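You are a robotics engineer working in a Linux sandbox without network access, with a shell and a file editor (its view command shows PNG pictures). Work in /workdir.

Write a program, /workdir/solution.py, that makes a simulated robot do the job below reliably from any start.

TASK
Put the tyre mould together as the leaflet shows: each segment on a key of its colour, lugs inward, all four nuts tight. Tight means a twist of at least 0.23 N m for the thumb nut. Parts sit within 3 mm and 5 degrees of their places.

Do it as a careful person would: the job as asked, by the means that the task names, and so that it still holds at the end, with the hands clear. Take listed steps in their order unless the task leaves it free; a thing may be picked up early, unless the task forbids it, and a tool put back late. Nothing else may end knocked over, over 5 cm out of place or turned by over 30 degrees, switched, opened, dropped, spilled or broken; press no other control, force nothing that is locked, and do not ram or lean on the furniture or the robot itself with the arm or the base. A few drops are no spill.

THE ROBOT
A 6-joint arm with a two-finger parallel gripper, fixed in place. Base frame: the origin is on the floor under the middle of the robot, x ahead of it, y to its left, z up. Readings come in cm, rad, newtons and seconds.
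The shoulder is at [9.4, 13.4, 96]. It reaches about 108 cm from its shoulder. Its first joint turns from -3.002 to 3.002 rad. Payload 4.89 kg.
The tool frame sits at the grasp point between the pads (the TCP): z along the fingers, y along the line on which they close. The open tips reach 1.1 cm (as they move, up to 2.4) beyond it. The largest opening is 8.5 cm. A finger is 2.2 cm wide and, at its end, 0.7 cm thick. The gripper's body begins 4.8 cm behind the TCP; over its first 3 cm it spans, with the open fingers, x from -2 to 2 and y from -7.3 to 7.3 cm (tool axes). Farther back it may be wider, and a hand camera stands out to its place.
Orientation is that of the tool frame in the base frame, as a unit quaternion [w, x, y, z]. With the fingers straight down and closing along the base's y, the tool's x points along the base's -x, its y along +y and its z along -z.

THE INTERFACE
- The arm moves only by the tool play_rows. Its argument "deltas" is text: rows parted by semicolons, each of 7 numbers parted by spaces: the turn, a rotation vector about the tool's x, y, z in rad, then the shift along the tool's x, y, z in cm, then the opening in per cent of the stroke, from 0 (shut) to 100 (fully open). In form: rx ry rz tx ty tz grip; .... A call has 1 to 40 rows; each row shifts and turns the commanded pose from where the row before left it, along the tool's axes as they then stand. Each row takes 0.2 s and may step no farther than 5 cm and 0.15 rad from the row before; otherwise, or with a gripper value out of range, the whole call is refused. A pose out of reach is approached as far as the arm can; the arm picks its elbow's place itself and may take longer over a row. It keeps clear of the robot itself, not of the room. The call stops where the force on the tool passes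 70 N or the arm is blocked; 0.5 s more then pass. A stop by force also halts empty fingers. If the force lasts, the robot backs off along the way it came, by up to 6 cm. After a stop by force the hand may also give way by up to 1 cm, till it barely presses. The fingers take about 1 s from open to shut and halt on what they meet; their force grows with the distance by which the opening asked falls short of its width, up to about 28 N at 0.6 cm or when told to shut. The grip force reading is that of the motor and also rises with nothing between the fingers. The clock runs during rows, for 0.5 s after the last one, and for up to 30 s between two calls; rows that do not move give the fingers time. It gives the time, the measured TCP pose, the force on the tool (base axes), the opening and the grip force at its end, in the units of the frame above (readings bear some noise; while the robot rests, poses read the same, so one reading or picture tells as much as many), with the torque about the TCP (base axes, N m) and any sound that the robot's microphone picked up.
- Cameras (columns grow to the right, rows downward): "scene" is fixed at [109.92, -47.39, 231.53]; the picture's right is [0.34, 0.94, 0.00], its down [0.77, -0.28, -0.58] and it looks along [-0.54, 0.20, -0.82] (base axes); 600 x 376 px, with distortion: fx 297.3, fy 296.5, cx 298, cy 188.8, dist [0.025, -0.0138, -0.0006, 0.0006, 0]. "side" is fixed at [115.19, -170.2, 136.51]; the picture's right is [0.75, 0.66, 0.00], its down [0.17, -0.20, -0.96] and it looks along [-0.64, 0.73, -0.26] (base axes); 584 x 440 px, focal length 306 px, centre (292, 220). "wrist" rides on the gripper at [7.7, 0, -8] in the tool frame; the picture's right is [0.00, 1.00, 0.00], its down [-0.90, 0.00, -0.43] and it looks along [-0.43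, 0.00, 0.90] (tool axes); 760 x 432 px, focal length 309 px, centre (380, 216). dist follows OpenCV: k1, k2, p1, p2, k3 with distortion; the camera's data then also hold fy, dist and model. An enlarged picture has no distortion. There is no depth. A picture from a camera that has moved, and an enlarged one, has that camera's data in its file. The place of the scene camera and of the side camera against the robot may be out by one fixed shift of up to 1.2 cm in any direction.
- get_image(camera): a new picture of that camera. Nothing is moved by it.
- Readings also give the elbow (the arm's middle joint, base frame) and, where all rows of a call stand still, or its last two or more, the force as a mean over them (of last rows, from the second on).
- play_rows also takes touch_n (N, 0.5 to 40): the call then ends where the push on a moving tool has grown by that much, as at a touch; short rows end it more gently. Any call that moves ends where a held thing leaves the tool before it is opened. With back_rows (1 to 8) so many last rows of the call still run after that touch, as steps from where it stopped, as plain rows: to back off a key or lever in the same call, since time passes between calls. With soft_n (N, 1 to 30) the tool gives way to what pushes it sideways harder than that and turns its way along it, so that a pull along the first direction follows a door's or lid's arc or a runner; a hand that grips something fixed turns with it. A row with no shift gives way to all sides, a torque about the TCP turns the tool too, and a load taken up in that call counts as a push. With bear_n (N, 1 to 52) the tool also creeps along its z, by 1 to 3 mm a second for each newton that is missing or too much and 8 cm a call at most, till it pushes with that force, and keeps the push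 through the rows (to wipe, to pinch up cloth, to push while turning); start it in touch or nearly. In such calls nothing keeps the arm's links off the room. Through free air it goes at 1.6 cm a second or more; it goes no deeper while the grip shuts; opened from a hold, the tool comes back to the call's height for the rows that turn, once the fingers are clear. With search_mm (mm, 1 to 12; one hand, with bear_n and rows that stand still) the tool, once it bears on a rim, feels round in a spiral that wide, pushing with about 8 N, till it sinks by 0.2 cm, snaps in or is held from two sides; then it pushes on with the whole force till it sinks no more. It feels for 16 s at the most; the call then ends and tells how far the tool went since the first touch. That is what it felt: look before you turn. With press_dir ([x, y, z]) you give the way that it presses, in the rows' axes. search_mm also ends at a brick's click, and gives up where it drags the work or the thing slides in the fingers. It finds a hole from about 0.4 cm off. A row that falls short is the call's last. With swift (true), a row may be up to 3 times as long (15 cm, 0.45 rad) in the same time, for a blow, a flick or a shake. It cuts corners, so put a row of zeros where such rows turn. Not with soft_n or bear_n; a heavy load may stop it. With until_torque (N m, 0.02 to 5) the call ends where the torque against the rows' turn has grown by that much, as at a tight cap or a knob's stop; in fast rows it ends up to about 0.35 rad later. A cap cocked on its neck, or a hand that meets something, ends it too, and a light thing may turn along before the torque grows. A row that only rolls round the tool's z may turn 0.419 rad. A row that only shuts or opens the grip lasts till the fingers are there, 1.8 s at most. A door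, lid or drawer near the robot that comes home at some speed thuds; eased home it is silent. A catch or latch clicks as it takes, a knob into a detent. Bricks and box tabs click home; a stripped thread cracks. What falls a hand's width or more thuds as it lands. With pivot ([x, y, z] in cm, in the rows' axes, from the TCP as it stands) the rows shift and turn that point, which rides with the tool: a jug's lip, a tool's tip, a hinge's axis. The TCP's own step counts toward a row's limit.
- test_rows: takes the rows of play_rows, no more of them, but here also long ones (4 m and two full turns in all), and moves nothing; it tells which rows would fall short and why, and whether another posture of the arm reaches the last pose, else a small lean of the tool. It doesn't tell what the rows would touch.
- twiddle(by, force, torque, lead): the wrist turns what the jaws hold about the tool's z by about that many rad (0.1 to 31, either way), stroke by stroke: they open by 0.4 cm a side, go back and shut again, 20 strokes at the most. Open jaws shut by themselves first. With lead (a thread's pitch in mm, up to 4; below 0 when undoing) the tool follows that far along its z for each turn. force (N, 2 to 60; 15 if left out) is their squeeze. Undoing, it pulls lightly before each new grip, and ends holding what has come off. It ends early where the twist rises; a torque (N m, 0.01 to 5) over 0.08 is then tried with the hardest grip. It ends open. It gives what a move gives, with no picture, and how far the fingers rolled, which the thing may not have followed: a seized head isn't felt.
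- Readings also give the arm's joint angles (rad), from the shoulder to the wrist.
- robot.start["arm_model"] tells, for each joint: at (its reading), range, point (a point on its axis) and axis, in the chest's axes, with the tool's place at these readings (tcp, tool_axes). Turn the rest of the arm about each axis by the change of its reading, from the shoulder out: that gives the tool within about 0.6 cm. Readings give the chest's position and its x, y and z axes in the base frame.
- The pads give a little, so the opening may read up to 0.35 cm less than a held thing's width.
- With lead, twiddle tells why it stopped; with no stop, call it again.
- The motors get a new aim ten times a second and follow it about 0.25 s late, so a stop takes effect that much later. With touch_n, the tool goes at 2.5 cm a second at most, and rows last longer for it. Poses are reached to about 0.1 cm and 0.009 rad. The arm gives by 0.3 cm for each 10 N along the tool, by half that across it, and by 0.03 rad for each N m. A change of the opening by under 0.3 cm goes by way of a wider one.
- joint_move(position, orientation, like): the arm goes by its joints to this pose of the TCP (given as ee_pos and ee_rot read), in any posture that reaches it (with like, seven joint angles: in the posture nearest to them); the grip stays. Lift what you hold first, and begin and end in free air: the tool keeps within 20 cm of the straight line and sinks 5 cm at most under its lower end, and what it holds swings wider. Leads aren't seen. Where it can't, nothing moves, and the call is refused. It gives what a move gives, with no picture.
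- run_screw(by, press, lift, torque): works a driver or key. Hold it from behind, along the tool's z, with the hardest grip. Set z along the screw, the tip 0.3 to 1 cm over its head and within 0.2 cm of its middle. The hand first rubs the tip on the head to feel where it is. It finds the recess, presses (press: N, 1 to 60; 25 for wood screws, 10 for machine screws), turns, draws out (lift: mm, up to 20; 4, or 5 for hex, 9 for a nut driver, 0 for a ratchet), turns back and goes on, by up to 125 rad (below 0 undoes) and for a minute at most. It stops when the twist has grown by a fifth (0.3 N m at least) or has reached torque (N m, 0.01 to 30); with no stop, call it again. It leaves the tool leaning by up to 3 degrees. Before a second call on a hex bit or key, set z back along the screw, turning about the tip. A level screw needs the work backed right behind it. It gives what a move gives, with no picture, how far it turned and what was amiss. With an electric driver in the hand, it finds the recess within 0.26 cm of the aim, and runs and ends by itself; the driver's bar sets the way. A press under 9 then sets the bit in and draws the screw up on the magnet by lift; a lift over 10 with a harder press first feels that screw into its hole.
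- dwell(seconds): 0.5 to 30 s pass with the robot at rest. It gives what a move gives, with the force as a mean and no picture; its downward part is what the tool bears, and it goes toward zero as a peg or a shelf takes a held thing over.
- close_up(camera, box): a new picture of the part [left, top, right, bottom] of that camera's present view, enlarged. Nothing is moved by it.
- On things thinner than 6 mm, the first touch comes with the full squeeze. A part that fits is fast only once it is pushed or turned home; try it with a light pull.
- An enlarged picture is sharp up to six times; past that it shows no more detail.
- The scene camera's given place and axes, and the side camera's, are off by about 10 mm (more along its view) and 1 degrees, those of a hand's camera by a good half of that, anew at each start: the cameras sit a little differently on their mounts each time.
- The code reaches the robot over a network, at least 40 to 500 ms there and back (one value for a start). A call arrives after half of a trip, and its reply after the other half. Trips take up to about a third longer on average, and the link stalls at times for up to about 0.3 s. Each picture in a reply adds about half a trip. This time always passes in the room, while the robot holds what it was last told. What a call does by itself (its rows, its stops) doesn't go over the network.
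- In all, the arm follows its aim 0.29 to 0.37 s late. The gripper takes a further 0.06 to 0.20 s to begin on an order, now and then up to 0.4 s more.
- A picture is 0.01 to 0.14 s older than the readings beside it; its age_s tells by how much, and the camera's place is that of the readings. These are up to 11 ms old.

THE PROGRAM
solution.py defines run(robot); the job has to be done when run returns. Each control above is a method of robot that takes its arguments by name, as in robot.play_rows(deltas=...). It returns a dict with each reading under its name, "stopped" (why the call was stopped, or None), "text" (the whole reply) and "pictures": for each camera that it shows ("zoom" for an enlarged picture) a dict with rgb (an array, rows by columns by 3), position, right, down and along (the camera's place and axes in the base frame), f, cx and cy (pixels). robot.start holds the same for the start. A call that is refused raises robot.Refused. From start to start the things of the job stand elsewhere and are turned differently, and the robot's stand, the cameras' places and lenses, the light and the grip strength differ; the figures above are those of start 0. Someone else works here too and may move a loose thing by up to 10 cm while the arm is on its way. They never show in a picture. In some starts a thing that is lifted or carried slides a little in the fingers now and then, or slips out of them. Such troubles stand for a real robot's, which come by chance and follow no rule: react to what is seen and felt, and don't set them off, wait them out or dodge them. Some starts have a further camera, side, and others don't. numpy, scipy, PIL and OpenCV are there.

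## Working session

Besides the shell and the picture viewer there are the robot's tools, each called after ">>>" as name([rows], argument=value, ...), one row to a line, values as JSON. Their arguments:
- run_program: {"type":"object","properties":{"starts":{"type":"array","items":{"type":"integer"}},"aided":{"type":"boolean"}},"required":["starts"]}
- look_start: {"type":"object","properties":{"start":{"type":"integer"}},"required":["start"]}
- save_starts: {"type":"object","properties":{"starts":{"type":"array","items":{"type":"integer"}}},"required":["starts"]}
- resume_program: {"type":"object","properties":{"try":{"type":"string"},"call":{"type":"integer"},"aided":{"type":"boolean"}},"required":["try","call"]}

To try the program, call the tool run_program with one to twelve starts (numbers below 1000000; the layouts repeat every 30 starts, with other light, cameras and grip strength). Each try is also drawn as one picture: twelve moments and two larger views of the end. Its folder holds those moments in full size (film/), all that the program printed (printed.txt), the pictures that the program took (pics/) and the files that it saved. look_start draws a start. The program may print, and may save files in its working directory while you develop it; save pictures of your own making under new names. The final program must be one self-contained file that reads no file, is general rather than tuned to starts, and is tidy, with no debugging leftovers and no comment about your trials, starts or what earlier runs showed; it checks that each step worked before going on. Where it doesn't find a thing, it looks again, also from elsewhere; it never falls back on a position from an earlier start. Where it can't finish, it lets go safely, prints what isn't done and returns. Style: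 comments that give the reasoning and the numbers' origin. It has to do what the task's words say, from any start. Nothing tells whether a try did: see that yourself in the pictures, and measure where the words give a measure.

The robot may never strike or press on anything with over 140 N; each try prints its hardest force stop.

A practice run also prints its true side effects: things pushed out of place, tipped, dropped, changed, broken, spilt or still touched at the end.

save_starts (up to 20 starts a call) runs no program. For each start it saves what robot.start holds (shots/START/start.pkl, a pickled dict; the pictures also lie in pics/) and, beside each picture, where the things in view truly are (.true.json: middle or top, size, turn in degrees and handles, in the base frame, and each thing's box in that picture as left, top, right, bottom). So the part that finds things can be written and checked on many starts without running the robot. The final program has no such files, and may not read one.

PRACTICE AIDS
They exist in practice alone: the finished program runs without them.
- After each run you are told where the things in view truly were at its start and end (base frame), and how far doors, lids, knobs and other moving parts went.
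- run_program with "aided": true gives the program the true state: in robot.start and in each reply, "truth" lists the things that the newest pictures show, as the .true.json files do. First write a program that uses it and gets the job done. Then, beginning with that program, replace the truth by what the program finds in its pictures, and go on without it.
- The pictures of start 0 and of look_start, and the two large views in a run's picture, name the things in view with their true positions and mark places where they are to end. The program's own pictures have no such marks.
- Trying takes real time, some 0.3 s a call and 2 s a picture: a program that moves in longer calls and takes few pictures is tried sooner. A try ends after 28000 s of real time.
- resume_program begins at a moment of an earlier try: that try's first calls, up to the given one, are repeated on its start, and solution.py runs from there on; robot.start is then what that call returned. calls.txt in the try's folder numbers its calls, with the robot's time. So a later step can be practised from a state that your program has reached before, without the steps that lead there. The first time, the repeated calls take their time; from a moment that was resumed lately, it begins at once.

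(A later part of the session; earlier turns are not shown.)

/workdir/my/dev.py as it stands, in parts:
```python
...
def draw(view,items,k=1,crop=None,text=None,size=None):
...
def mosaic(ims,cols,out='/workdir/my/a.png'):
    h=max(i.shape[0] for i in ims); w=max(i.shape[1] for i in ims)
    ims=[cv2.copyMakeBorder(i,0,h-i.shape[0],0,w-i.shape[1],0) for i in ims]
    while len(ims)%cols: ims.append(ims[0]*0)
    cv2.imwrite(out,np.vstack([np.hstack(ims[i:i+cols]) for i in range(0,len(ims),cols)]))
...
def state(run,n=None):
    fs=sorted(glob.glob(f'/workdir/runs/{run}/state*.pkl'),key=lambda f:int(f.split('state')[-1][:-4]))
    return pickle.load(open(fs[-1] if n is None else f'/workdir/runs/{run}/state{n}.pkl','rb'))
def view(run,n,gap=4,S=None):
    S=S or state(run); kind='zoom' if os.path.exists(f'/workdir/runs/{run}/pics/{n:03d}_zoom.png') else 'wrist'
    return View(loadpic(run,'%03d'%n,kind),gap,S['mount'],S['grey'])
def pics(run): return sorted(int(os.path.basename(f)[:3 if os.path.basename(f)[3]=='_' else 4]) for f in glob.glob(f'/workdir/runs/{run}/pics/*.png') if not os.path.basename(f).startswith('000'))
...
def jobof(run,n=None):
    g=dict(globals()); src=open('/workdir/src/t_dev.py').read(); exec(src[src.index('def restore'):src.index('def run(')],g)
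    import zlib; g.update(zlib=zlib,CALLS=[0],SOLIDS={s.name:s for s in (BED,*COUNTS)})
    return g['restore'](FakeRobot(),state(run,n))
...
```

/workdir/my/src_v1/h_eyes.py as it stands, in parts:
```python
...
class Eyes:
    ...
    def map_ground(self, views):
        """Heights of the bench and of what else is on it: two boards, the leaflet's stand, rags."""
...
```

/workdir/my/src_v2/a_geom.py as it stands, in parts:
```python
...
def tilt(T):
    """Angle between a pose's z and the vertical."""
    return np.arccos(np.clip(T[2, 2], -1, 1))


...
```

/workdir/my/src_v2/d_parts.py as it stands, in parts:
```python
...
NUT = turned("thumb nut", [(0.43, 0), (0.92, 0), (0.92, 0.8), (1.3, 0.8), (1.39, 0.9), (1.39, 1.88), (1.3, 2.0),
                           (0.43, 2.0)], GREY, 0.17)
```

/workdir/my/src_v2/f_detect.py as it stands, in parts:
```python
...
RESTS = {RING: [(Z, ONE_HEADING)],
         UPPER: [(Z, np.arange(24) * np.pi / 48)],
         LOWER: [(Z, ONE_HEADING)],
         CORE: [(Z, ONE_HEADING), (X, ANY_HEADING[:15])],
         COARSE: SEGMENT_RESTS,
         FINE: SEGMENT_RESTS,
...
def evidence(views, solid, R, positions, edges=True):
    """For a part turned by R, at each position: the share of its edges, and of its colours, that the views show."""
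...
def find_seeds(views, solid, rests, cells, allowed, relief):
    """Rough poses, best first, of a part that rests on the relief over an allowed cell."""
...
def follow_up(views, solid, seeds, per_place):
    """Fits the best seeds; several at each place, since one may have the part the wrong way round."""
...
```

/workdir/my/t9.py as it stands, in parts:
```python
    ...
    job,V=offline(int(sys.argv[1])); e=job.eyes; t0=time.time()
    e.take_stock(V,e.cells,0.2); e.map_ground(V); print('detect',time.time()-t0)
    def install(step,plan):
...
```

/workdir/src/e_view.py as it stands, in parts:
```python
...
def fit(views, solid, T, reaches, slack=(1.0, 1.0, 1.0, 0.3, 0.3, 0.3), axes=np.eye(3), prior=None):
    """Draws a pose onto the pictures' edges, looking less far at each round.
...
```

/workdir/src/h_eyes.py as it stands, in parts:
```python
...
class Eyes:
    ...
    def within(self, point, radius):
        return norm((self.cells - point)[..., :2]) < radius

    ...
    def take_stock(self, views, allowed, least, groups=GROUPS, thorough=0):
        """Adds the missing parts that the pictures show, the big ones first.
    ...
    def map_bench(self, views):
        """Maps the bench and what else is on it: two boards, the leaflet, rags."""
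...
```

View /workdir/my/a.png

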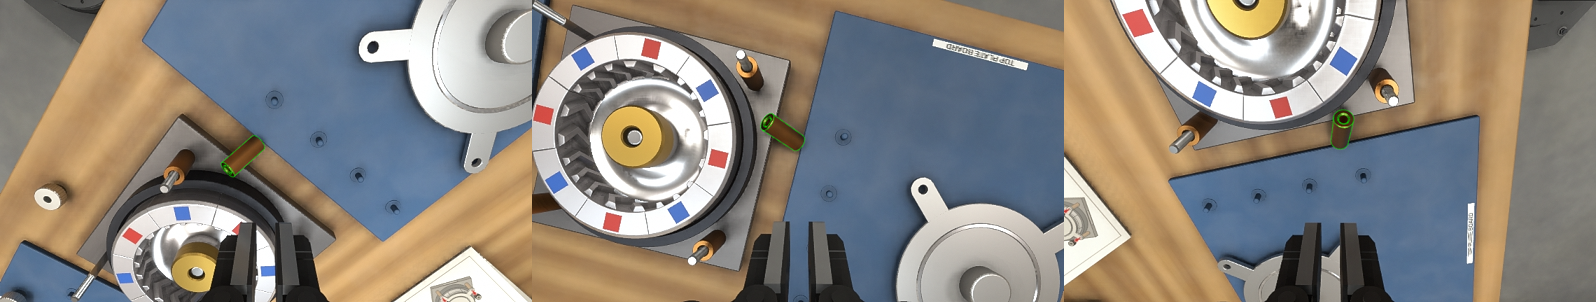

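```bash
cd /workdir; python3 - <<'E'
s=open('my/t9.py').read()
s=s.replace("e.take_stock(V,e.cells,0.2); e.map_ground(V)","e.map_bench(V); e.take_stock(V,e.allowed,0.3); pickle.dump([(t.solid.name,t.T) for t in e.loose],open(f'my/loose{sys.argv[1]}.pkl','wb'))")
open('my/t9.py','w').write(s)
E
(timeout 560 python3 my/t9.py 28 > my/o28.txt 2>&1 &  timeout 560 python3 my/t9.py 29 > my/o29.txt 2>&1; wait); cut -c1-130 my/o28.txt; cut -c1-130 my/o29.txt
```

```text
  found closing ring [74.205 25.759 76.096] tilt 0 score 0.52 
  found upper plate [29.034 78.971 76.741] tilt 6 score 0.51 
  found lower plate [74.226 25.756 75.943] tilt 2 score 0.52 
  found bead core [28.873 41.183 75.176] tilt 0 score 0.56 
  found coarse segment [ 7.138 64.895 77.067] tilt 1 score 0.55 
  found fine segment [56.132 12.69  77.075] tilt 0 score 0.51 
  found coarse segment [ 2.151 75.547 76.255] tilt 1 score 0.50 
  found coarse segment [16.835 59.176 77.101] tilt 0 score 0.49 
  found coarse segment [ 8.867 84.397 76.247] tilt 1 score 0.47 
  found fine segment [68.594 12.22  77.091] tilt 1 score 0.43 
  found fine segment [61.868 18.95  77.099] tilt 0 score 0.41 
  found fine segment [75.76   5.113 76.353] tilt 1 score 0.41 
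    (not) coarse segment [62.488 68.022 75.91 ] tilt 104 score 0.27
  found bush [39.095 65.935 77.113] tilt 0 score 0.59 
  found bush [26.022 57.932 77.141] tilt 0 score 0.59 
  found bush [15.247 50.022 76.347] tilt 0 score 0.59 
  found bush [44.825 65.868 77.112] tilt 0 score 0.50 
  found thumb nut [40.731 32.623 75.118] tilt 1 score 0.57 
  found thumb nut [46.468 22.369 75.921] tilt 0 score 0.56 
    (not) thumb nut [54.036 36.607 75.515] tilt 91 score 0.29
detect 69.91133046150208
lower plate cost 1.5 own 0.0 open 6.3 lean 2 0  0.2s
coarse segment cost 1.2 own 0.0 open 4.4 lean 0 0  0.7s
coarse segment cost 1.8 own 0.0 open 4.4 lean 1 0  0.6s
coarse segment cost 2.2 own 0.0 open 4.4 lean 1 0  0.3s
coarse segment cost 2.4 own 0.0 open 4.4 lean 1 0  0.1s
fine segment cost 4.6 own 2.3 open 4.4 lean 17 17  1.3s
fine segment cost 5.1 own 2.3 open 4.4 lean 17 17  0.9s
fine segment cost 6.5 own 2.9 open 4.4 lean 8 9  0.6s
fine segment cost 7.1 own 2.9 open 4.4 lean 9 9  0.2s
bead core cost 1.2 own 0.0 open 6.9 lean 0 0  0.2s
closing ring cost 1.1 own 0.0 open 2.7 lean 0 0  0.1s
bush cost 1.7 own 0.0 open 3.3 lean 0 0  1.5s
bush cost 1.9 own 0.0 open 3.3 lean 0 0  1.3s
bush cost 2.2 own 0.0 open 3.3 lean 0 0  1.2s
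bush cost 2.5 own 0.0 open 3.3 lean 0 0  0.7s
upper plate cost 1.5 own 0.0 open 5.5 lean 6 0  0.1s
thumb nut cost 0.7 own 0.0 open 4.3 lean 1 0  0.4s
thumb nut cost 1.2 own 0.0 open 4.3 lean 0 0  0.2s
TROUBLE no thumb nut was found
  found closing ring [71.703 16.087 76.096] tilt 0 score 0.52 
  found upper plate [28.028 69.634 76.437] tilt 6 score 0.47 
  found lower plate [71.738 16.092 75.924] tilt 2 score 0.52 
  found bead core [20.379 44.15  75.974] tilt 1 score 0.47 
  found coarse segment [-0.5   50.793 76.317] tilt 1 score 0.53 
  found coarse segment [10.379 47.62  77.098] tilt 1 score 0.49 
  found fine segment [58.956 -6.901 75.36 ] tilt 93 score 0.47 
  found fine segment [59.575  8.906 77.091] tilt 1 score 0.47 
  found fine segment [50.825  7.091 77.173] tilt 1 score 0.45 
  found fine segment [57.487 26.766 77.167] tilt 2 score 0.44 
  found coarse segment [ 2.708 60.32  76.995] tilt 11 score 0.43 
  found coarse segment [22.547 28.905 75.944] tilt 90 score 0.41 
  found bush [59.424 44.452 76.319] tilt 0 score 0.59 
  found bush [ 8.916 40.536 76.342] tilt 0 score 0.59 
  found bush [44.343 54.428 76.32 ] tilt 0 score 0.51 
  found bush [29.021 29.278 74.862] tilt 91 score 0.49 
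  found thumb nut [46.291 13.501 75.943] tilt 2 score 0.57 
  found thumb nut [50.553 51.777 75.098] tilt 0 score 0.57 
  found thumb nut [36.323 19.013 75.161] tilt 2 score 0.56 
  found thumb nut [51.224 15.852 75.956] tilt 0 score 0.53 
    (not) thumb nut [ 8.658 45.852 76.027] tilt 97 score 0.39
detect 61.681657791137695
lower plate cost 1.5 own 0.0 open 6.3 lean 2 0  0.2s
coarse segment cost 1.4 own 0.0 open 4.4 lean 1 0  0.7s
coarse segment cost 1.9 own 0.0 open 4.4 lean 1 0  0.5s
coarse segment cost 2.3 own 0.0 open 4.4 lean 11 0  0.2s
  aside: coarse segment [0. 0. 1.] cost 7.3
   regrasp lean 65 25 [-5.255 59.787 76.265]
coarse segment cost 2.1 own 0.0 open 4.4 lean 0 0  0.1s
fine segment cost 4.5 own 2.3 open 4.4 lean 17 17  1.0s
fine segment cost 4.6 own 1.4 open 4.4 lean 7 9  0.6s
fine segment cost 5.0 own 2.3 open 4.4 lean 16 17  0.2s
  aside: fine segment [0. 0. 1.] cost 5.8
   regrasp lean 28 65 [ 67.506 -12.974  76.265]
fine segment cost 6.4 own 2.9 open 4.4 lean 9 9  0.4s
bead core cost 1.1 own 0.0 open 6.9 lean 1 0  0.4s
closing ring cost 1.1 own 0.0 open 2.7 lean 0 0  0.2s
bush cost 1.7 own 0.0 open 3.3 lean 0 0  2.5s
bush cost 1.7 own 0.0 open 3.3 lean 0 0  1.8s
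bush cost 2.2 own 0.0 open 3.3 lean 0 0  1.4s
bush cost 6.5 own 3.1 open 3.3 lean 44 45  0.7s
upper plate cost 1.5 own 0.0 open 5.5 lean 6 0  0.1s
thumb nut cost 0.6 own 0.0 open 4.3 lean 2 0  0.8s
thumb nut cost 0.7 own 0.0 open 4.3 lean 0 0  0.6s
thumb nut cost 1.0 own 0.0 open 4.3 lean 0 0  0.4s
thumb nut cost 1.2 own 0.0 open 4.3 lean 2 0  0.1s
```

>>> run_program(starts=[28,29,3,6])

```text
start 28: the program ran to its end; ended at 3805 s after 2536 calls; force stops 0; side effects: none; picture: runs/015_start28/film.png
truly, at the start (base frame, cm): keyed bed middle [46.5, 47.7, 78.4], turned -46.0 degrees; lower sidewall plate middle [74.2, 25.7, 75.9], turned -45.0 degrees; bead core middle [28.9, 41.2, 75.1], turned 0.0 degrees; closing ring middle [74.2, 25.7, 76.0], turned -45.0 degrees; upper sidewall plate middle [29.1, 78.9, 76.7], turned 164.0 degrees; coarse tread segment middle [8.8, 84.2, 76.2], turned -51.0 degrees; fine tread segment middle [61.7, 18.7, 77.0], turned -45.0 degrees; coarse tread segment middle [17.1, 59.4, 77.0], turned 134.0 degrees; fine tread segment middle [68.4, 12.0, 77.0], turned -45.0 degrees; coarse tread segment middle [7.0, 64.7, 77.0], turned -45.0 degrees; fine tread segment middle [56.3, 13.0, 77.0], turned 164.0 degrees; coarse tread segment middle [2.1, 75.3, 76.2], turned -41.0 degrees; fine tread segment middle [75.7, 5.4, 76.2], turned -168.0 degrees; distance bush middle [44.9, 65.8, 77.0], turned 34.0 degrees; distance bush middle [15.3, 50.0, 76.2], turned 59.0 degrees; distance bush middle [26.1, 57.9, 77.0], turned -33.0 degrees
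truly, at the end (base frame, cm): keyed bed middle [46.5, 47.7, 78.4], turned -46.0 degrees; lower sidewall plate middle [46.5, 47.7, 76.9], turned -39.0 degrees; bead core middle [46.5, 47.7, 79.1], turned -1.0 degrees; closing ring middle [46.6, 47.6, 77.0], turned -18.0 degrees; upper sidewall plate middle [29.2, 79.0, 76.7], turned 164.0 degrees; coarse tread segment middle [51.5, 42.5, 78.0], turned -137.0 degrees; fine tread segment middle [46.7, 54.8, 78.0], turned -1.0 degrees; coarse tread segment middle [41.5, 52.8, 78.0], turned 44.0 degrees; fine tread segment middle [53.7, 47.6, 78.0], turned -91.0 degrees; coarse tread segment middle [51.7, 52.7, 78.0], turned -46.0 degrees; fine tread segment middle [46.3, 40.5, 78.0], turned 179.0 degrees; coarse tread segment middle [41.3, 42.7, 78.0], turned 134.0 degrees; fine tread segment middle [39.4, 47.8, 78.0], turned 89.0 degrees; distance bush middle [44.9, 65.8, 77.0], turned 34.0 degrees; distance bush middle [15.3, 50.0, 76.2], turned 59.0 degrees; distance bush middle [26.1, 57.9, 77.0], turned -33.0 degrees
Trouble: no lower plate was found
Trouble: the closing ring is not in its place
Trouble: no closing ring was found
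Trouble: no closing ring was found
Trouble: no closing ring was found
Trouble: no closing ring was found
Trouble: no closing ring was found
Trouble: no closing ring was found
Trouble: no closing ring was found
Not done: 1 x closing ring, 4 x bush, 1 x upper plate, 4 x thumb nut, tightening the nuts
real 3809 cpu 664 robot 3805

start 29: the program ran to its end; ended at 2300 s after 1120 calls; force stops 1, the hardest at 70 N; side effects: none; picture: runs/015_start29/film.png
truly, at the start (base frame, cm): keyed bed middle [42.4, 35.4, 78.4], turned -45.0 degrees; lower sidewall plate middle [71.7, 16.0, 75.9], turned -43.0 degrees; bead core middle [20.4, 44.1, 75.9], turned 28.0 degrees; closing ring middle [71.7, 16.0, 76.0], turned -43.0 degrees; upper sidewall plate middle [28.0, 69.6, 76.4], turned 121.0 degrees; coarse tread segment middle [2.7, 60.0, 76.9], turned -8.0 degrees; fine tread segment middle [59.3, 8.6, 77.0], turned -43.0 degrees; coarse tread segment middle [-0.7, 50.6, 76.2], turned -43.0 degrees; fine tread segment middle [57.1, 26.8, 77.0], turned -98.0 degrees; coarse tread segment middle [22.5, 28.9, 75.6], turned 33.0 degrees; fine tread segment middle [51.1, 7.2, 77.0], turned 114.0 degrees; coarse tread segment middle [10.2, 47.4, 77.0], turned -45.0 degrees; fine tread segment middle [58.9, -7.0, 75.6], turned 131.0 degrees; distance bush middle [59.4, 44.4, 76.2], turned -19.0 degrees; distance bush middle [29.0, 29.2, 74.8], turned 70.0 degrees; distance bush middle [8.9, 40.5, 76.2], turned -86.0 degrees
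truly, at the end (base frame, cm): keyed bed middle [42.4, 35.4, 78.4], turned -45.0 degrees; lower sidewall plate middle [42.4, 35.4, 76.9], turned -30.0 degrees; bead core middle [20.4, 44.1, 75.9], turned 28.0 degrees; closing ring middle [71.7, 16.0, 76.0], turned -43.0 degrees; upper sidewall plate middle [28.0, 69.6, 76.4], turned 121.0 degrees; coarse tread segment middle [47.5, 30.3, 78.0], turned -135.0 degrees; fine tread segment middle [59.3, 8.6, 77.0], turned -43.0 degrees; coarse tread segment middle [47.5, 40.5, 78.0], turned -45.0 degrees; fine tread segment middle [57.1, 26.8, 77.0], turned -98.0 degrees; coarse tread segment middle [3.6, 17.5, 6.8], turned 177.0 degrees; fine tread segment middle [51.1, 7.2, 77.0], turned 114.0 degrees; coarse tread segment middle [37.3, 40.5, 78.0], turned 45.0 degrees; fine tread segment middle [58.9, -7.0, 75.6], turned 131.0 degrees; distance bush middle [59.4, 44.4, 76.2], turned -19.0 degrees; distance bush middle [29.0, 29.2, 74.8], turned 70.0 degrees; distance bush middle [8.9, 40.5, 76.2], turned -86.0 degrees
Trouble: the coarse segment slipped out
Trouble: no coarse segment was found
Trouble: the hand finds no way to the coarse segment
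Trouble: stopped in row 4: the force on the tool passed its limit at 70 N (the readings are from after the stop); the commanded pose is now the measured one
Trouble: the hand finds no way to the coarse segment
Trouble: the coarse segment is not where it was
Trouble: the hand finds no way to the coarse segment
Trouble: no coarse segment was found
Not done: 1 x coarse segment, 4 x fine segment, 1 x bead core, 1 x closing ring, 4 x bush, 1 x upper plate, 4 x thumb nut, tightening the nuts
real 5630 cpu 3364 robot 2300

start 3: the program ran to its end; ended at 3851 s after 2318 calls; force stops 1, the hardest at 70 N; side effects: none; picture: runs/015_start3/film.png
truly, at the start (base frame, cm): keyed bed middle [49.5, 35.4, 78.4], turned -45.0 degrees; lower sidewall plate middle [77.8, 15.1, 75.9], turned -45.0 degrees; bead core middle [23.3, 41.8, 75.9], turned -153.0 degrees; closing ring middle [77.8, 15.1, 76.0], turned -45.0 degrees; upper sidewall plate middle [27.7, 70.4, 76.6], turned 35.0 degrees; coarse tread segment middle [12.8, 45.5, 76.7], turned 5.0 degrees; fine tread segment middle [65.2, 8.1, 77.0], turned -45.0 degrees; coarse tread segment middle [17.8, 56.8, 77.0], turned -28.0 degrees; fine tread segment middle [71.9, 1.4, 77.0], turned -45.0 degrees; coarse tread segment middle [7.0, 57.9, 76.8], turned -30.0 degrees; fine tread segment middle [57.8, 4.1, 77.0], turned 27.0 degrees; coarse tread segment middle [32.9, 46.1, 77.0], turned 0.0 degrees; fine tread segment middle [56.8, 11.3, 77.0], turned -126.0 degrees; distance bush middle [30.0, 27.8, 76.2], turned -3.0 degrees; distance bush middle [51.7, 60.4, 74.8], turned 136.0 degrees; distance bush middle [28.2, 37.4, 77.0], turned -110.0 degrees
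truly, at the end (base frame, cm): keyed bed middle [49.5, 35.4, 78.4], turned -45.0 degrees; lower sidewall plate middle [49.5, 35.4, 76.9], turned -32.0 degrees; bead core middle [49.5, 35.4, 79.1], turned 135.0 degrees; closing ring middle [49.5, 35.4, 77.0], turned -17.0 degrees; upper sidewall plate middle [27.7, 70.4, 76.6], turned 35.0 degrees; coarse tread segment middle [44.4, 30.3, 78.0], turned 135.0 degrees; fine tread segment middle [56.6, 35.3, 78.0], turned -90.0 degrees; coarse tread segment middle [54.6, 40.4, 78.0], turned -45.0 degrees; fine tread segment middle [42.3, 35.3, 78.0], turned 90.0 degrees; coarse tread segment middle [54.6, 30.3, 78.0], turned -135.0 degrees; fine tread segment middle [49.5, 42.6, 78.0], turned 0.0 degrees; coarse tread segment middle [44.4, 40.5, 78.0], turned 45.0 degrees; fine tread segment middle [49.5, 28.2, 78.0], turned -180.0 degrees; distance bush middle [30.0, 27.8, 76.2], turned -3.0 degrees; distance bush middle [51.7, 60.4, 74.8], turned 136.0 degrees; thumb nut middle [64.5, 26.2, 75.9], turned 155.0 degrees
Trouble: no lower plate was found
Trouble: the fingers did not close on the coarse segment
Trouble: the closing ring is not in its place
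Trouble: no closing ring was found
Trouble: stopped in row 6: the force on the tool passed its limit at 70 N (the readings are from after the stop); the commanded pose is now the measured one
Trouble: no closing ring was found
Trouble: no closing ring was found
Trouble: no closing ring was found
Trouble: no closing ring was found
Trouble: no closing ring was found
Not done: 1 x closing ring, 4 x bush, 1 x upper plate, 4 x thumb nut, tightening the nuts
real 3650 cpu 584 robot 3851

start 6: the program ran to its end; ended at 4105 s after 2491 calls; force stops 0; side effects: none; picture: runs/015_start6/film.png
truly, at the start (base frame, cm): keyed bed middle [52.4, 44.3, 78.4], turned -140.0 degrees; lower sidewall plate middle [81.3, 25.7, 75.9], turned -45.0 degrees; bead core middle [36.9, 37.0, 75.1], turned 48.0 degrees; closing ring middle [81.3, 25.7, 76.0], turned -45.0 degrees; upper sidewall plate middle [30.7, 78.6, 76.7], turned -109.0 degrees; coarse tread segment middle [8.2, 73.5, 76.2], turned 83.0 degrees; fine tread segment middle [84.2, 5.1, 76.2], turned -63.0 degrees; coarse tread segment middle [25.2, 62.3, 77.0], turned -45.0 degrees; fine tread segment middle [72.9, 8.2, 77.0], turned -105.0 degrees; coarse tread segment middle [16.7, 59.6, 77.0], turned 132.0 degrees; fine tread segment middle [64.2, 16.2, 77.0], turned 50.0 degrees; coarse tread segment middle [29.2, 50.9, 77.0], turned 174.0 degrees; fine tread segment middle [55.7, 17.5, 76.8], turned -8.0 degrees; distance bush middle [49.1, 58.9, 75.7], turned -17.0 degrees; distance bush middle [40.9, 66.1, 77.0], turned -68.0 degrees; distance bush middle [61.0, 63.9, 76.2], turned -126.0 degrees
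truly, at the end (base frame, cm): keyed bed middle [52.4, 44.3, 78.4], turned -140.0 degrees; lower sidewall plate middle [52.4, 44.3, 76.9], turned -34.0 degrees; bead core middle [52.4, 44.4, 79.1], turned 42.0 degrees; closing ring middle [52.3, 44.4, 77.0], turned -37.0 degrees; upper sidewall plate middle [30.7, 78.6, 76.7], turned -109.0 degrees; coarse tread segment middle [57.9, 49.0, 78.0], turned -49.0 degrees; fine tread segment middle [45.3, 44.9, 78.0], turned 86.0 degrees; coarse tread segment middle [47.7, 49.8, 78.0], turned 40.0 degrees; fine tread segment middle [53.0, 51.5, 78.0], turned -5.0 degrees; coarse tread segment middle [57.1, 38.9, 78.0], turned -139.0 degrees; fine tread segment middle [51.8, 37.1, 78.0], turned 176.0 degrees; coarse tread segment middle [46.9, 39.6, 78.0], turned 131.0 degrees; fine tread segment middle [59.5, 43.8, 78.0], turned -94.0 degrees; distance bush middle [40.9, 66.1, 77.0], turned -68.0 degrees; distance bush middle [61.0, 63.9, 76.2], turned -126.0 degrees; distance bush middle [50.9, 70.1, 77.0], turned -34.0 degrees
Trouble: the fingers did not close on the coarse segment
Trouble: the closing ring is not in its place
Trouble: no closing ring was found
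Trouble: no closing ring was found
Trouble: no closing ring was found
Trouble: no closing ring was found
Trouble: no closing ring was found
Trouble: no closing ring was found
Trouble: no closing ring was found
Not done: 1 x closing ring, 4 x bush, 1 x upper plate, 4 x thumb nut, tightening the nuts
real 3932 cpu 633 robot 4105
```

```bash
cd /workdir; for s in 28 3 6; do echo == $s; grep -n "sighting: closing" runs/015_start$s/log.txt | head -3 | cut -c1-170; done; head -75 runs/015_start28/log.txt | cut -c1-150
```

```text
== 28
171:#434     sighting: closing ring off [ 0.15 -0.03  0.1 ] turned [ 0.01  0.23 -0.  ] score 0.80 judged 0.11
181:#441     sighting: closing ring off [ 0.14 -0.08  0.11] turned [0.24 0.47 0.  ] score 0.80 judged 0.08
== 3
160:#398     sighting: closing ring off [-0.12  0.    2.22] turned [-0.17 -7.6  -0.01] score 0.45 judged 0.34
162:#413     sighting: closing ring off [0.09 0.04 0.08] turned [-0.56 -0.53 -0.  ] score 0.71 judged 0.10
172:#420     sighting: closing ring off [ 0.   -0.1   0.08] turned [ 0.31  0.69 -0.  ] score 0.76 judged 0.10
== 6
153:#401     sighting: closing ring off [0.05 0.09 0.11] turned [-0.33 -0.52 -0.  ] score 0.81 judged 0.10
163:#408     sighting: closing ring off [ 0.07 -0.08  0.11] turned [-0.47  0.52 -0.  ] score 0.78 judged 0.09
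#26   found closing ring [74.17 25.73 76.08] tilt 0 score 0.53 
#26   found upper plate [29.07 78.97 76.7 ] tilt 6 score 0.51 
#26   found lower plate [74.19 25.74 75.95] tilt 2 score 0.51 
#26   gone closing ring [74.17 25.73 76.08]
#26   gone upper plate [29.07 78.97 76.7 ]
#26   gone lower plate [74.19 25.74 75.95]
#32   look at [42.2  66.07] 3
#32   found bush [39.1  65.93 77.03] tilt 0 score 0.67 
#32   found bush [44.85 65.84 77.03] tilt 0 score 0.61 
#32     (not) thumb nut [34.55 69.15 75.32] tilt 6 score 0.29
#38   look at [15.19 53.94] 3
#38   found coarse segment [17.06 59.34 77.  ] tilt 7 score 0.58 
#38   found bush [26.07 57.91 77.02] tilt 0 score 0.65 
#38   found bush [15.27 50.03 76.23] tilt 0 score 0.59 
#44   look at [54.05 36.31] 3
#44     (not) thumb nut [54.05 36.66 75.44] tilt 90 score 0.33
#50   look at [40.6  32.58] 3
#50   found thumb nut [40.72 32.64 75.03] tilt 1 score 0.62 
#50   found thumb nut [46.49 22.32 75.81] tilt 2 score 0.57 
#56   look at [61.05 64.58] 3
#56     (not) thumb nut [62.99 64.97 75.4 ] tilt 94 score 0.30
#62   look at [28.92 41.33] 3
#62   found bead core [28.89 41.18 75.07] tilt 0 score 0.63 
#68   look at [61.68 17.04] 3
#68   found fine segment [68.59 12.24 77.08] tilt 0 score 0.64 
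#68   found fine segment [61.89 19.   77.08] tilt 1 score 0.63 
#68   found fine segment [55.74 12.42 77.11] tilt 12 score 0.40 
#74   look at [49.12 90.53] 3
#74     (not) thumb nut [38.8  84.22 74.02] tilt 9 score 0.28
#80   look at [ 7.17 64.95] 3
#80   found coarse segment [ 7.24 65.   77.05] tilt 3 score 0.61 
#80   found coarse segment [ 2.23 75.55 76.24] tilt 1 score 0.57 
#86   look at [65.78  1.03] 3
#86   found fine segment [75.77  5.12 76.25] tilt 1 score 0.62 
#86     (not) thumb nut [65.19  0.84 74.28] tilt 28 score 0.27
#92   look at [94.33 44.1 ] 3
#98   look at [ 9.1  84.64] 3
#98   found coarse segment [ 9.23 84.71 76.24] tilt 11 score 0.50 
#104   look at [51.47 16.  ] 3
#104     (not) thumb nut [12.51 55.15 74.94] tilt 95 score 0.33
#110   look at [46.46 47.72] 3
#116   look at [38.79 83.97] 3
#116   found upper plate [29.05 78.95 76.68] tilt 6 score 0.56 
#116     (not) thumb nut [54.04 36.66 75.48] tilt 90 score 0.38
#116     (not) thumb nut [62.99 64.97 75.4 ] tilt 94 score 0.30
#116     (not) thumb nut [65.19  0.84 74.28] tilt 28 score 0.27
#116     (not) thumb nut [54.04 36.66 75.48] tilt 90 score 0.38
#116     (not) thumb nut [63.75 64.18 75.34] tilt 100 score 0.35
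#116     (not) thumb nut [69.31 23.15 76.55] tilt 111 score 0.36
#116   found thumb nut [65.2   0.82 75.29] tilt 59 score 0.41 thoroughthorough
#116     (not) lower plate [28.97 78.78 78.14] tilt 18 score 0.25
#116 lower plate
#116   TROUBLE no lower plate was found [35.21 83.   95.94]
#133   found closing ring [74.16 25.71 76.1 ] tilt 0 score 0.58 
#133   found lower plate [74.18 25.71 75.94] tilt 2 score 0.51 
#139   look at [67.4 16.7] 3
#145   look at [61.05 64.58] 3
#145     (not) thumb nut [63.02 64.89 75.37] tilt 93 score 0.30
#151   look at [54.48 36.3 ] 3
#151     (not) thumb nut [54.04 36.63 75.36] tilt 90 score 0.37
#157   look at [12.91 55.9 ] 3
#163   look at [48.92 91.17] 3
#169   look at [51.91 16.41] 3
#175   look at [93.71 44.75] 3
#175     (not) thumb nut [63.83 64.12 74.84] tilt 95 score 0.25
#181   look at [46.46 47.72] 3
#181     (not) thumb nut [68.91 24.5  77.05] tilt 95 score 0.29
#181     (not) thumb nut [63.02 64.89 75.37] tilt 93 score 0.30
#181   found thumb nut [54.04 36.64 75.4 ] tilt 90 score 0.40 thorough
#181 lower plate
#181   pick: cost 1.5 opening 6.3 [74.18 25.71 75.94] lean 2 t 380.9
#183     inspect: moved [0.11 0.06 0.  ] tilt 1.2 score 0.50 judged 0.48
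#188     feel: short 0.03 [ 0.11  0.22 -0.03] F [ 1.1 -0.3  0.1] 
#189     grip: gap 4.74 for 4.80 F [0.5 0.2 0. ] in hand [-0.15  0.21  2.05]
#192     hold: moved [0.02 0.03 0.03] turned [ 0.05 -0.09  0.  ] score 0.48 gap 4.74
```

```bash
cd /workdir; grep -v "look at" runs/015_start29/log.txt | cut -c1-190 | sed -n 1,125p
```

```text
#26   found closing ring [71.73 16.05 76.12] tilt 0 score 0.49 
#26   found upper plate [28.   69.62 76.51] tilt 6 score 0.45 
#26   found lower plate [71.74 16.06 75.98] tilt 2 score 0.50 
#26   gone closing ring [71.73 16.05 76.12]
#26   gone upper plate [28.   69.62 76.51]
#26   gone lower plate [71.74 16.06 75.98]
#32   found fine segment [50.91  7.07 77.09] tilt 1 score 0.65 
#32   found fine segment [59.71  8.91 77.11] tilt 1 score 0.63 
#32   found thumb nut [46.32 13.44 75.87] tilt 1 score 0.60 
#32   found thumb nut [51.27 15.89 75.85] tilt 3 score 0.59 
#38   found bush [44.38 54.4  76.32] tilt 0 score 0.67 
#38   found thumb nut [50.58 51.76 75.07] tilt 1 score 0.61 
#38     (not) thumb nut [58.05 52.06 76.65] tilt 69 score 0.28
#44     (not) bush [28.93 29.33 74.58] tilt 66 score 0.37
#44   found thumb nut [36.36 19.02 75.04] tilt 2 score 0.62 
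#50   found bush [59.46 44.44 76.25] tilt 0 score 0.66 
#56   found bead core [20.43 44.2  75.95] tilt 0 score 0.69 
#56   found coarse segment [-0.5  50.77 76.32] tilt 1 score 0.69 
#56   found coarse segment [10.43 47.63 77.1 ] tilt 0 score 0.67 
#56   found bush [ 8.96 40.52 76.33] tilt 0 score 0.60 
#62   found closing ring [71.69 16.06 76.12] tilt 0 score 0.61 
#62   found lower plate [71.69 16.13 75.95] tilt 0 score 0.62 
#68   found fine segment [57.44 26.82 77.13] tilt 2 score 0.58 
#74   found coarse segment [22.56 28.9  75.91] tilt 90 score 0.64 
#74   found bush [29.06 29.29 74.81] tilt 90 score 0.60 
#80   found fine segment [59.05 -6.88 75.32] tilt 97 score 0.49 
#86   found coarse segment [ 2.77 60.34 76.95] tilt 12 score 0.68 
#110 lower plate
#110   pick: cost 1.4 opening 6.3 [71.69 16.13 75.95] lean 0 t 239.2
#112     inspect: moved [ 0.12 -0.07  0.01] tilt 0.4 score 0.68 judged 0.59
#117     feel: short -0.10 [ 0.07 -0.11  0.1 ] F [-0.2  0.6 -0.1] 
#118     grip: gap 4.70 for 4.80 F [ 0.4  0.5 -0.4] in hand [-0.06 -0.13  1.93]
#121     hold: moved [ 0.02 -0.03 -0.02] turned [ 0.01 -0.08 -0.  ] score 0.43 gap 4.7
#126     feel: short 0.25 [-0.02  0.03 -0.25] F [ 0.8  0.1 -3. ] touch
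#129     sighting: lower plate off [-0.    0.06 -0.01] turned [0.52 0.01 0.  ] score 0.65 judged 0.60
#129 coarse segment
#129   pick: cost 1.4 opening 4.4 [10.43 47.63 77.1 ] lean 0 t 306.9
#131     inspect: moved [0.   0.01 0.01] tilt 0.4 score 0.71 judged 0.68
#136     feel: short 0.11 [-0.07  0.11 -0.11] F [ 0.4 -0.3 -0.3] 
#137     grip: gap 2.94 for 2.90 F [-0.1  0.1  0.1] in hand [0.13 0.22 2.37]
#140     hold: moved [-0.1   0.03 -0.05] turned [ 0.39  0.11 -0.53] score 0.68 gap 2.94
#145     feel: short 0.28 [-0.05 -0.04 -0.28] F [-0.3  0.3 -1.6] touch
#147     feel: short 0.04 [-0.01 -0.06  0.03] F [-0.1  2.4 -2.5] 
#150     sighting: coarse segment off [-0.06 -0.04  0.  ] turned [ 0.43  0.15 -0.27] score 0.61 judged 0.56
#150 coarse segment
#150   pick: cost 1.9 opening 4.4 [-0.5  50.77 76.32] lean 1 t 347.6
#152     inspect: moved [ 0.04  0.05 -0.01] tilt 0.6 score 0.61 judged 0.61
#157     feel: short -0.08 [0.08 0.09 0.08] F [-0.1 -0.6  0.4] 
#158     grip: gap 2.89 for 2.90 F [1.  0.  0.2] in hand [ 0.   -0.33  2.18]
#161     hold: moved [ 0.01 -0.12 -0.01] turned [-0.58  0.45 -0.39] score 0.72 gap 2.89
#166     feel: short 0.24 [-0.13 -0.02 -0.24] F [ 0.1  0.1 -1.8] touch
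#168     feel: short 0.05 [-0.05 -0.03 -0.03] F [ 0.6  0.6 -1.3] 
#171     sighting: coarse segment off [-0.01  0.01 -0.01] turned [-0.32  0.24  0.26] score 0.65 judged 0.62
#171 coarse segment
#171   pick: cost 2.3 opening 4.4 [ 2.77 60.34 76.95] lean 12 t 389.1
#173     inspect: moved [-0.01  0.01  0.  ] tilt 12.1 score 0.62 judged 0.61
#178     feel: short 0.10 [-0.12 -0.08 -0.1 ] F [-0.2  0.2  0. ] 
#179     grip: gap 2.92 for 2.90 F [-0.5 -1.5  0.4] in hand [-0.13 -0.1   2.33]
#183     hold: moved [-0.09 -0.03 -0.02] turned [-2.36 -0.02 -0.75] score 0.69 gap 2.92
#188     feel: short 0.22 [ 0.01 -0.03 -0.22] F [-1.  -0.5  0.2] touch
#190     feel: short 0.00 [-0.04 -0.04  0.03] F [ 1.3 -1.9 -2.6] 
#193     sighting: coarse segment off [-0.08 -0.02 -0.  ] turned [-0.33  0.24  0.09] score 0.62 judged 0.58
#193 coarse segment
#193   aside: coarse segment [0. 0. 1.] cost 7.7
#193   pick: cost 7.7 opening 8.2 [22.56 28.9  75.91] lean 65 t 434.4
#195     inspect: moved [-0.02  0.   -0.05] tilt 90.2 score 0.74 judged 0.48
#200     feel: short -0.01 [-0.13 -0.01  0.01] F [ 0.4  0.3 -0.3] 
#201     grip: gap 6.72 for 6.70 F [ 0.  -0.4 -0.2] in hand [-0.51 -0.11  1.75]
#203   TROUBLE the coarse segment slipped out [23.24 27.85 88.92]
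#210     (not) coarse segment [33.82 30.61 78.29] tilt 69 score 0.30
#210     (not) coarse segment [35.08 29.64 77.94] tilt 128 score 0.26
#226   found upper plate [28.02 69.63 76.47] tilt 6 score 0.45 
#502     (not) coarse segment [47.18 33.09 81.98] tilt 154 score 0.25
#502     (not) coarse segment [37.36 40.34 81.8 ] tilt 165 score 0.28
#502     (not) coarse segment [57.69 53.42 76.96] tilt 143 score 0.28
#502     (not) coarse segment [23.21 63.78 76.26] tilt 159 score 0.27
#502     (not) coarse segment [38.79 32.19 79.15] tilt 119 score 0.29
#502     (not) coarse segment [21.48 73.73 76.6 ] tilt 155 score 0.26
#502     (not) coarse segment [36.68 40.16 83.01] tilt 158 score 0.27
#502 coarse segment
#502   TROUBLE no coarse segment was found [ 40.35 -57.99  97.36]
#543     (not) coarse segment [61.51 47.71 78.44] tilt 103 score 0.36
#549 coarse segment
#549   aside: coarse segment [0. 0. 1.] cost 68.4
#549   aside: coarse segment [1. 0. 0.] cost 65.3
#549   aside: coarse segment [-1. -0. -0.] cost inf
#549   aside: bush [0. 0. 1.] cost 55.2
#549   aside: bush [1. 0. 0.] cost 54.3
#549   aside: bush [-1. -0. -0.] cost 54.3
#549   TROUBLE the hand finds no way to the coarse segment [ 36.74 -26.2   94.84]
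#675   TROUBLE stopped in row 4: the force on the tool passed its limit at 70 N (the readings are from after the stop); the commanded pose is now the measured one [ 82.32 -33.39  69.93]
#704     (not) coarse segment [66.93 64.43 77.02] tilt 97 score 0.33
#710 coarse segment
#710   aside: coarse segment [0. 0. 1.] cost inf
#710   aside: coarse segment [1. 0. 0.] cost inf
#710   aside: coarse segment [-1. -0. -0.] cost inf
#710   TROUBLE the hand finds no way to the coarse segment [41.47 36.39 96.29]
#757     (not) coarse segment [59.93 48.53 78.59] tilt 5 score 0.29
#769     (not) coarse segment [36.32 30.32 77.95] tilt 104 score 0.26
#769     (not) coarse segment [36.72 29.47 77.12] tilt 71 score 0.34
#769 coarse segment
#769   aside: coarse segment [0. 0. 1.] cost 6.3
#769   pick: cost 6.3 opening 8.2 [36.72 29.47 77.12] lean 16 t 1544.7
#771     inspect: moved [ 0.33  0.89 -0.04] tilt 64.5 score 0.14 judged 0.10
#771   TROUBLE the coarse segment is not where it was [35.68 28.82 85.32]
#778     sighting: coarse segment off [ 0.   -0.01 -0.01] turned [ 0.12  0.25 -0.18] score 0.65 judged 0.68
#778     sighting: coarse segment off [-0.03  0.04 -0.  ] turned [0.11 0.04 0.18] score 0.60 judged 0.63
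#778     sighting: coarse segment off [-0.07 -0.02  0.02] turned [ 0.02 -0.12 -0.03] score 0.63 judged 0.67
#778     sighting: coarse segment off [-0.09  0.11 -0.84] turned [  0.59 -12.37  -1.56] score 0.19 judged 0.12
#812     (not) coarse segment [65.76 66.7  75.94] tilt 100 score 0.32
#812 coarse segment
#812   aside: coarse segment [0. 0. 1.] cost inf
#812   aside: coarse segment [1. 0. 0.] cost inf
#812   aside: coarse segment [-1. -0. -0.] cost inf
#812   TROUBLE the hand finds no way to the coarse segment [12.9  43.33 96.08]
#1117     (not) coarse segment [44.68 43.75 83.66] tilt 17 score 0.25
#1117     (not) coarse segment [53.69 36.75 84.08] tilt 89 score 0.26
#1117     (not) coarse segment [31.58 31.91 83.45] tilt 98 score 0.31
#1117     (not) coarse segment [39.51 23.67 83.19] tilt 105 score 0.26
#1117     (not) coarse segment [36.48 28.24 77.4 ] tilt 109 score 0.25
#1117     (not) coarse segment [31.58 31.91 83.45] tilt 98 score 0.31
#1117     (not) coarse segment [39.39 23.64 83.71] tilt 108 score 0.26
#1117     (not) coarse segment [46.94 43.4  83.05] tilt 91 score 0.28
#1117     (not) coarse segment [47.9  30.1  82.73] tilt 177 score 0.30
#1117     (not) coarse segment [40.52 26.2  86.47] tilt 119 score 0.30
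```

```bash
cd /workdir; for s in 3 6; do echo == $s; grep -B6 -A9 "did not close" runs/015_start$s/log.txt | cut -c1-170; done; echo; grep -B4 -A2 "force on the tool" runs/015_start29/log.txt runs/015_start3/log.txt -h | cut -c1-200; echo; grep -h "sighting" runs/015_start*/log.txt | awk '{print $3,$4,$(NF-2),$NF}' | sort | awk '{k=$1" "$2; a[k]=a[k]" "$3"/"$4} END{for(k in a) print k":"a[k]}' | cut -c1-600
```

```text
== 3
#141     sighting: lower plate off [ 0.01  0.06 -0.01] turned [ 0.52 -0.18  0.  ] score 0.64 judged 0.62
#141 coarse segment
#141   pick: cost 0.6 opening 4.4 [32.81 46.23 77.  ] lean 5 t 333.6
#143     inspect: moved [ 0.08  0.01 -0.  ] tilt 5.1 score 0.52 judged 0.54
#148     feel: short -0.11 [-0.02  0.14  0.1 ] F [ 0.6 -0.7  0. ] 
#149     grip: gap 0.00 for 2.90 F [ 0.3  0.1 -1.1] in hand [0.01 0.35 2.15]
#150   TROUBLE the fingers did not close on the coarse segment [32.89 46.11 79.17]
#163   look at [32.89 46.23] 3
#163   gone coarse segment [32.89 46.23 77.  ]
#163   found coarse segment [33.6  54.45 77.02] tilt 5 score 0.56 
#163 coarse segment
#163   pick: cost 0.8 opening 4.4 [33.6  54.45 77.02] lean 5 t 366.5
#165     inspect: moved [ 0.04 -0.18  0.03] tilt 0.6 score 0.62 judged 0.63
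#170     feel: short -0.05 [0.05 0.05 0.06] F [ 0.   0.2 -0.4] 
#171     grip: gap 2.88 for 2.90 F [0.5 0.3 0.6] in hand [-0.06  0.24  2.2 ]
#174     hold: moved [-0.02  0.09 -0.01] turned [ 0.65 -0.32  0.2 ] score 0.67 gap 2.88
== 6
#216     sighting: coarse segment off [-0.07  0.04  0.01] turned [-0.33  0.2  -0.12] score 0.67 judged 0.56
#216 coarse segment
#216   pick: cost 2.2 opening 4.4 [ 8.12 73.6  76.2 ] lean 7 t 450.9
#218     inspect: moved [-0.26  0.02  0.07] tilt 0.5 score 0.69 judged 0.66
#223     feel: short 0.05 [ 0.    0.02 -0.05] F [-0.2 -0.4  0.2] 
#224     grip: gap 0.00 for 2.90 F [-0.2 -0.1  0.7] in hand [-0.02  0.2   2.31]
#225   TROUBLE the fingers did not close on the coarse segment [ 8.03 73.58 78.58]
#232   look at [ 7.85 73.62] 3
#232   gone coarse segment [ 7.85 73.62 76.27]
#232   found coarse segment [13.65 79.11 76.25] tilt 2 score 0.60 
#248   found upper plate [30.7  78.69 76.77] tilt 0 score 0.47 
#248 coarse segment
#248   pick: cost 2.2 opening 4.4 [13.65 79.11 76.25] lean 2 t 502.1
#250     inspect: moved [-0.08 -0.01  0.02] tilt 0.4 score 0.71 judged 0.67
#255     feel: short 0.03 [-0.05 -0.02 -0.03] F [-0.5 -0.8 -0.1] 
#256     grip: gap 2.87 for 2.90 F [0.7 0.5 0.6] in hand [0.02 0.25 2.29]

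#656   look at [ 1.65 55.56] 3
#662   look at [71.93 -1.81] 3
#668   look at [10.07 69.17] 3
#674   look at [55.7  21.45] 3
#675   TROUBLE stopped in row 4: the force on the tool passed its limit at 70 N (the readings are from after the stop); the commanded pose is now the measured one [ 82.32 -33.39  69.93]
#698   look at [10.4  43.93] 3
#704   look at [54.73  1.71] 3
--
#801   look at [57.98  4.79] 3
#807   look at [87.19 26.95] 3
#813   look at [16.67 55.15] 3
#819   look at [47.37 74.97] 3
#820   TROUBLE stopped in row 6: the force on the tool passed its limit at 70 N (the readings are from after the stop); the commanded pose is now the measured one [-33.88  77.36  78.72]
#843   look at [16.92 44.33] 3
#849   look at [58.2   2.88] 3

coarse segment: 0.19/0.12 0.60/0.55 0.60/0.58 0.60/0.63 0.60/0.65 0.61/0.56 0.61/0.64 0.61/0.64 0.61/0.66 0.62/0.54 0.62/0.58 0.62/0.65 0.62/0.66 0.63/0.59 0.63/0.60 0.63/0.66 0.63/0.67 0.64/0.50 0.64/0.57 0.64/0.61 0.64/0.66 0.64/0.68 0.65/0.56 0.65/0.62 0.65/0.65 0.65/0.68 0.65/0.69 0.67/0.56 0.68/0.60 0.70/0.73 0.71/0.74
closing ring: 0.45/0.34 0.71/0.10 0.76/0.10 0.78/0.09 0.80/0.08 0.80/0.11 0.81/0.10
bead core: 0.71/0.51 0.74/0.49 0.76/0.49
lower plate: 0.60/0.60 0.62/0.58 0.64/0.62 0.65/0.60
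fine segment: 0.56/0.38 0.56/0.53 0.57/0.53 0.58/0.35 0.58/0.61 0.59/0.63 0.60/0.55 0.60/0.63 0.61/0.58 0.61/0.64 0.61/0.64 0.62/0.54 0.62/0.55 0.62/0.64 0.62/0.65 0.63/0.65 0.65/0.58 0.65/0.59 0.65/0.60 0.65/0.68 0.65/0.68 0.66/0.61 0.66/0.67 0.67/0.70
```

```bash
cd /workdir; cat >> my/dev.py <<'E'
def picmap(run):
    calls=[l.split() for l in open(f'/workdir/runs/{run}/calls.txt')]; pc=[int(c[0]) for c in calls if c[-1] in('close_up','get_image')]
    return dict(zip(pc,pics(run)))
def lookat(run,call,count=3,gap=8.5,S=None):
    m=picmap(run); return [view(run,m[c],gap,S) for c in sorted(m) if c<=call][-count:]
E
cat > my/t15.py <<'E'
exec(open('/workdir/my/dev.py').read())
run='015_start28'; job=jobof(run,181); e=job.eyes; S=state(run,181); ims=[]
for call,p in ((44,(54.04,36.64,75.4)),(56,(63,64.97,75.4)),(86,(65.2,.8,75))):
    V=lookat(run,call,S=S)
    seeds=find_seeds(V,NUT,RESTS[NUT],e.cells,e.within(np.array(p),2),e.ground); F=sorted(follow_up(V,NUT,seeds,6),key=lambda t:-t.score)
    t=F[0]; print([(round(t.score,2),round(np.degrees(tilt(t.T)))) for t in F],evidence(V,NUT,t.T[:3,:3],t.T[None,:3,3]),fit(V,NUT,t.T,[.05])[1])
    for v in V: ims+=[draw(v,[],crop=(p,2.6),size=260),draw(v,[(NUT,t.T)],crop=(p,2.6),size=260)]
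mosaic(ims,6)
E
python3 my/t15.py
```

```text
[(np.float64(0.37), 90), (np.float64(0.28), 90), (np.float64(0.24), 34), (np.float64(0.2), 8), (np.float64(0.2), 172), (np.float64(0.16), 93), (np.float64(0.09), 86), (np.float64(0.09), 90)] (array([0.59]), array([0.837])) 0.3736445162455189
[(np.float64(0.3), 92), (np.float64(0.27), 78), (np.float64(0.26), 102), (np.float64(0.23), 79), (np.float64(0.22), 97), (np.float64(0.19), 91), (np.float64(0.19), 92), (np.float64(0.18), 20), (np.float64(0.18), 92), (np.float64(0.18), 82), (np.float64(0.15), 25), (np.float64(0.14), 29), (np.float64(0.14), 172), (np.float64(0.14), 17), (np.float64(0.13), 30), (np.float64(0.13), 174), (np.float64(0.13), 21), (np.float64(0.12), 161), (np.float64(0.12), 26), (np.float64(0.12), 18), (np.float64(0.12), 14), (np.float64(0.12), 87), (np.float64(0.11), 8), (np.float64(0.11), 79), (np.float64(0.1), 94), (np.float64(0.09), 16), (np.float64(0.09), 83), (np.float64(0.09), 90), (np.float64(0.09), 164), (np.float64(0.08), 92)] (array([0.404]), array([0.834])) 0.2971083255156407
[(np.float64(0.26), 29), (np.float64(0.24), 8), (np.float64(0.23), 92), (np.float64(0.22), 174), (np.float64(0.2), 100), (np.float64(0.2), 93), (np.float64(0.08), 19), (np.float64(0.08), 90), (np.float64(0.08), 101)] (array([0.507]), array([0.809])) 0.2642583091850999
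```

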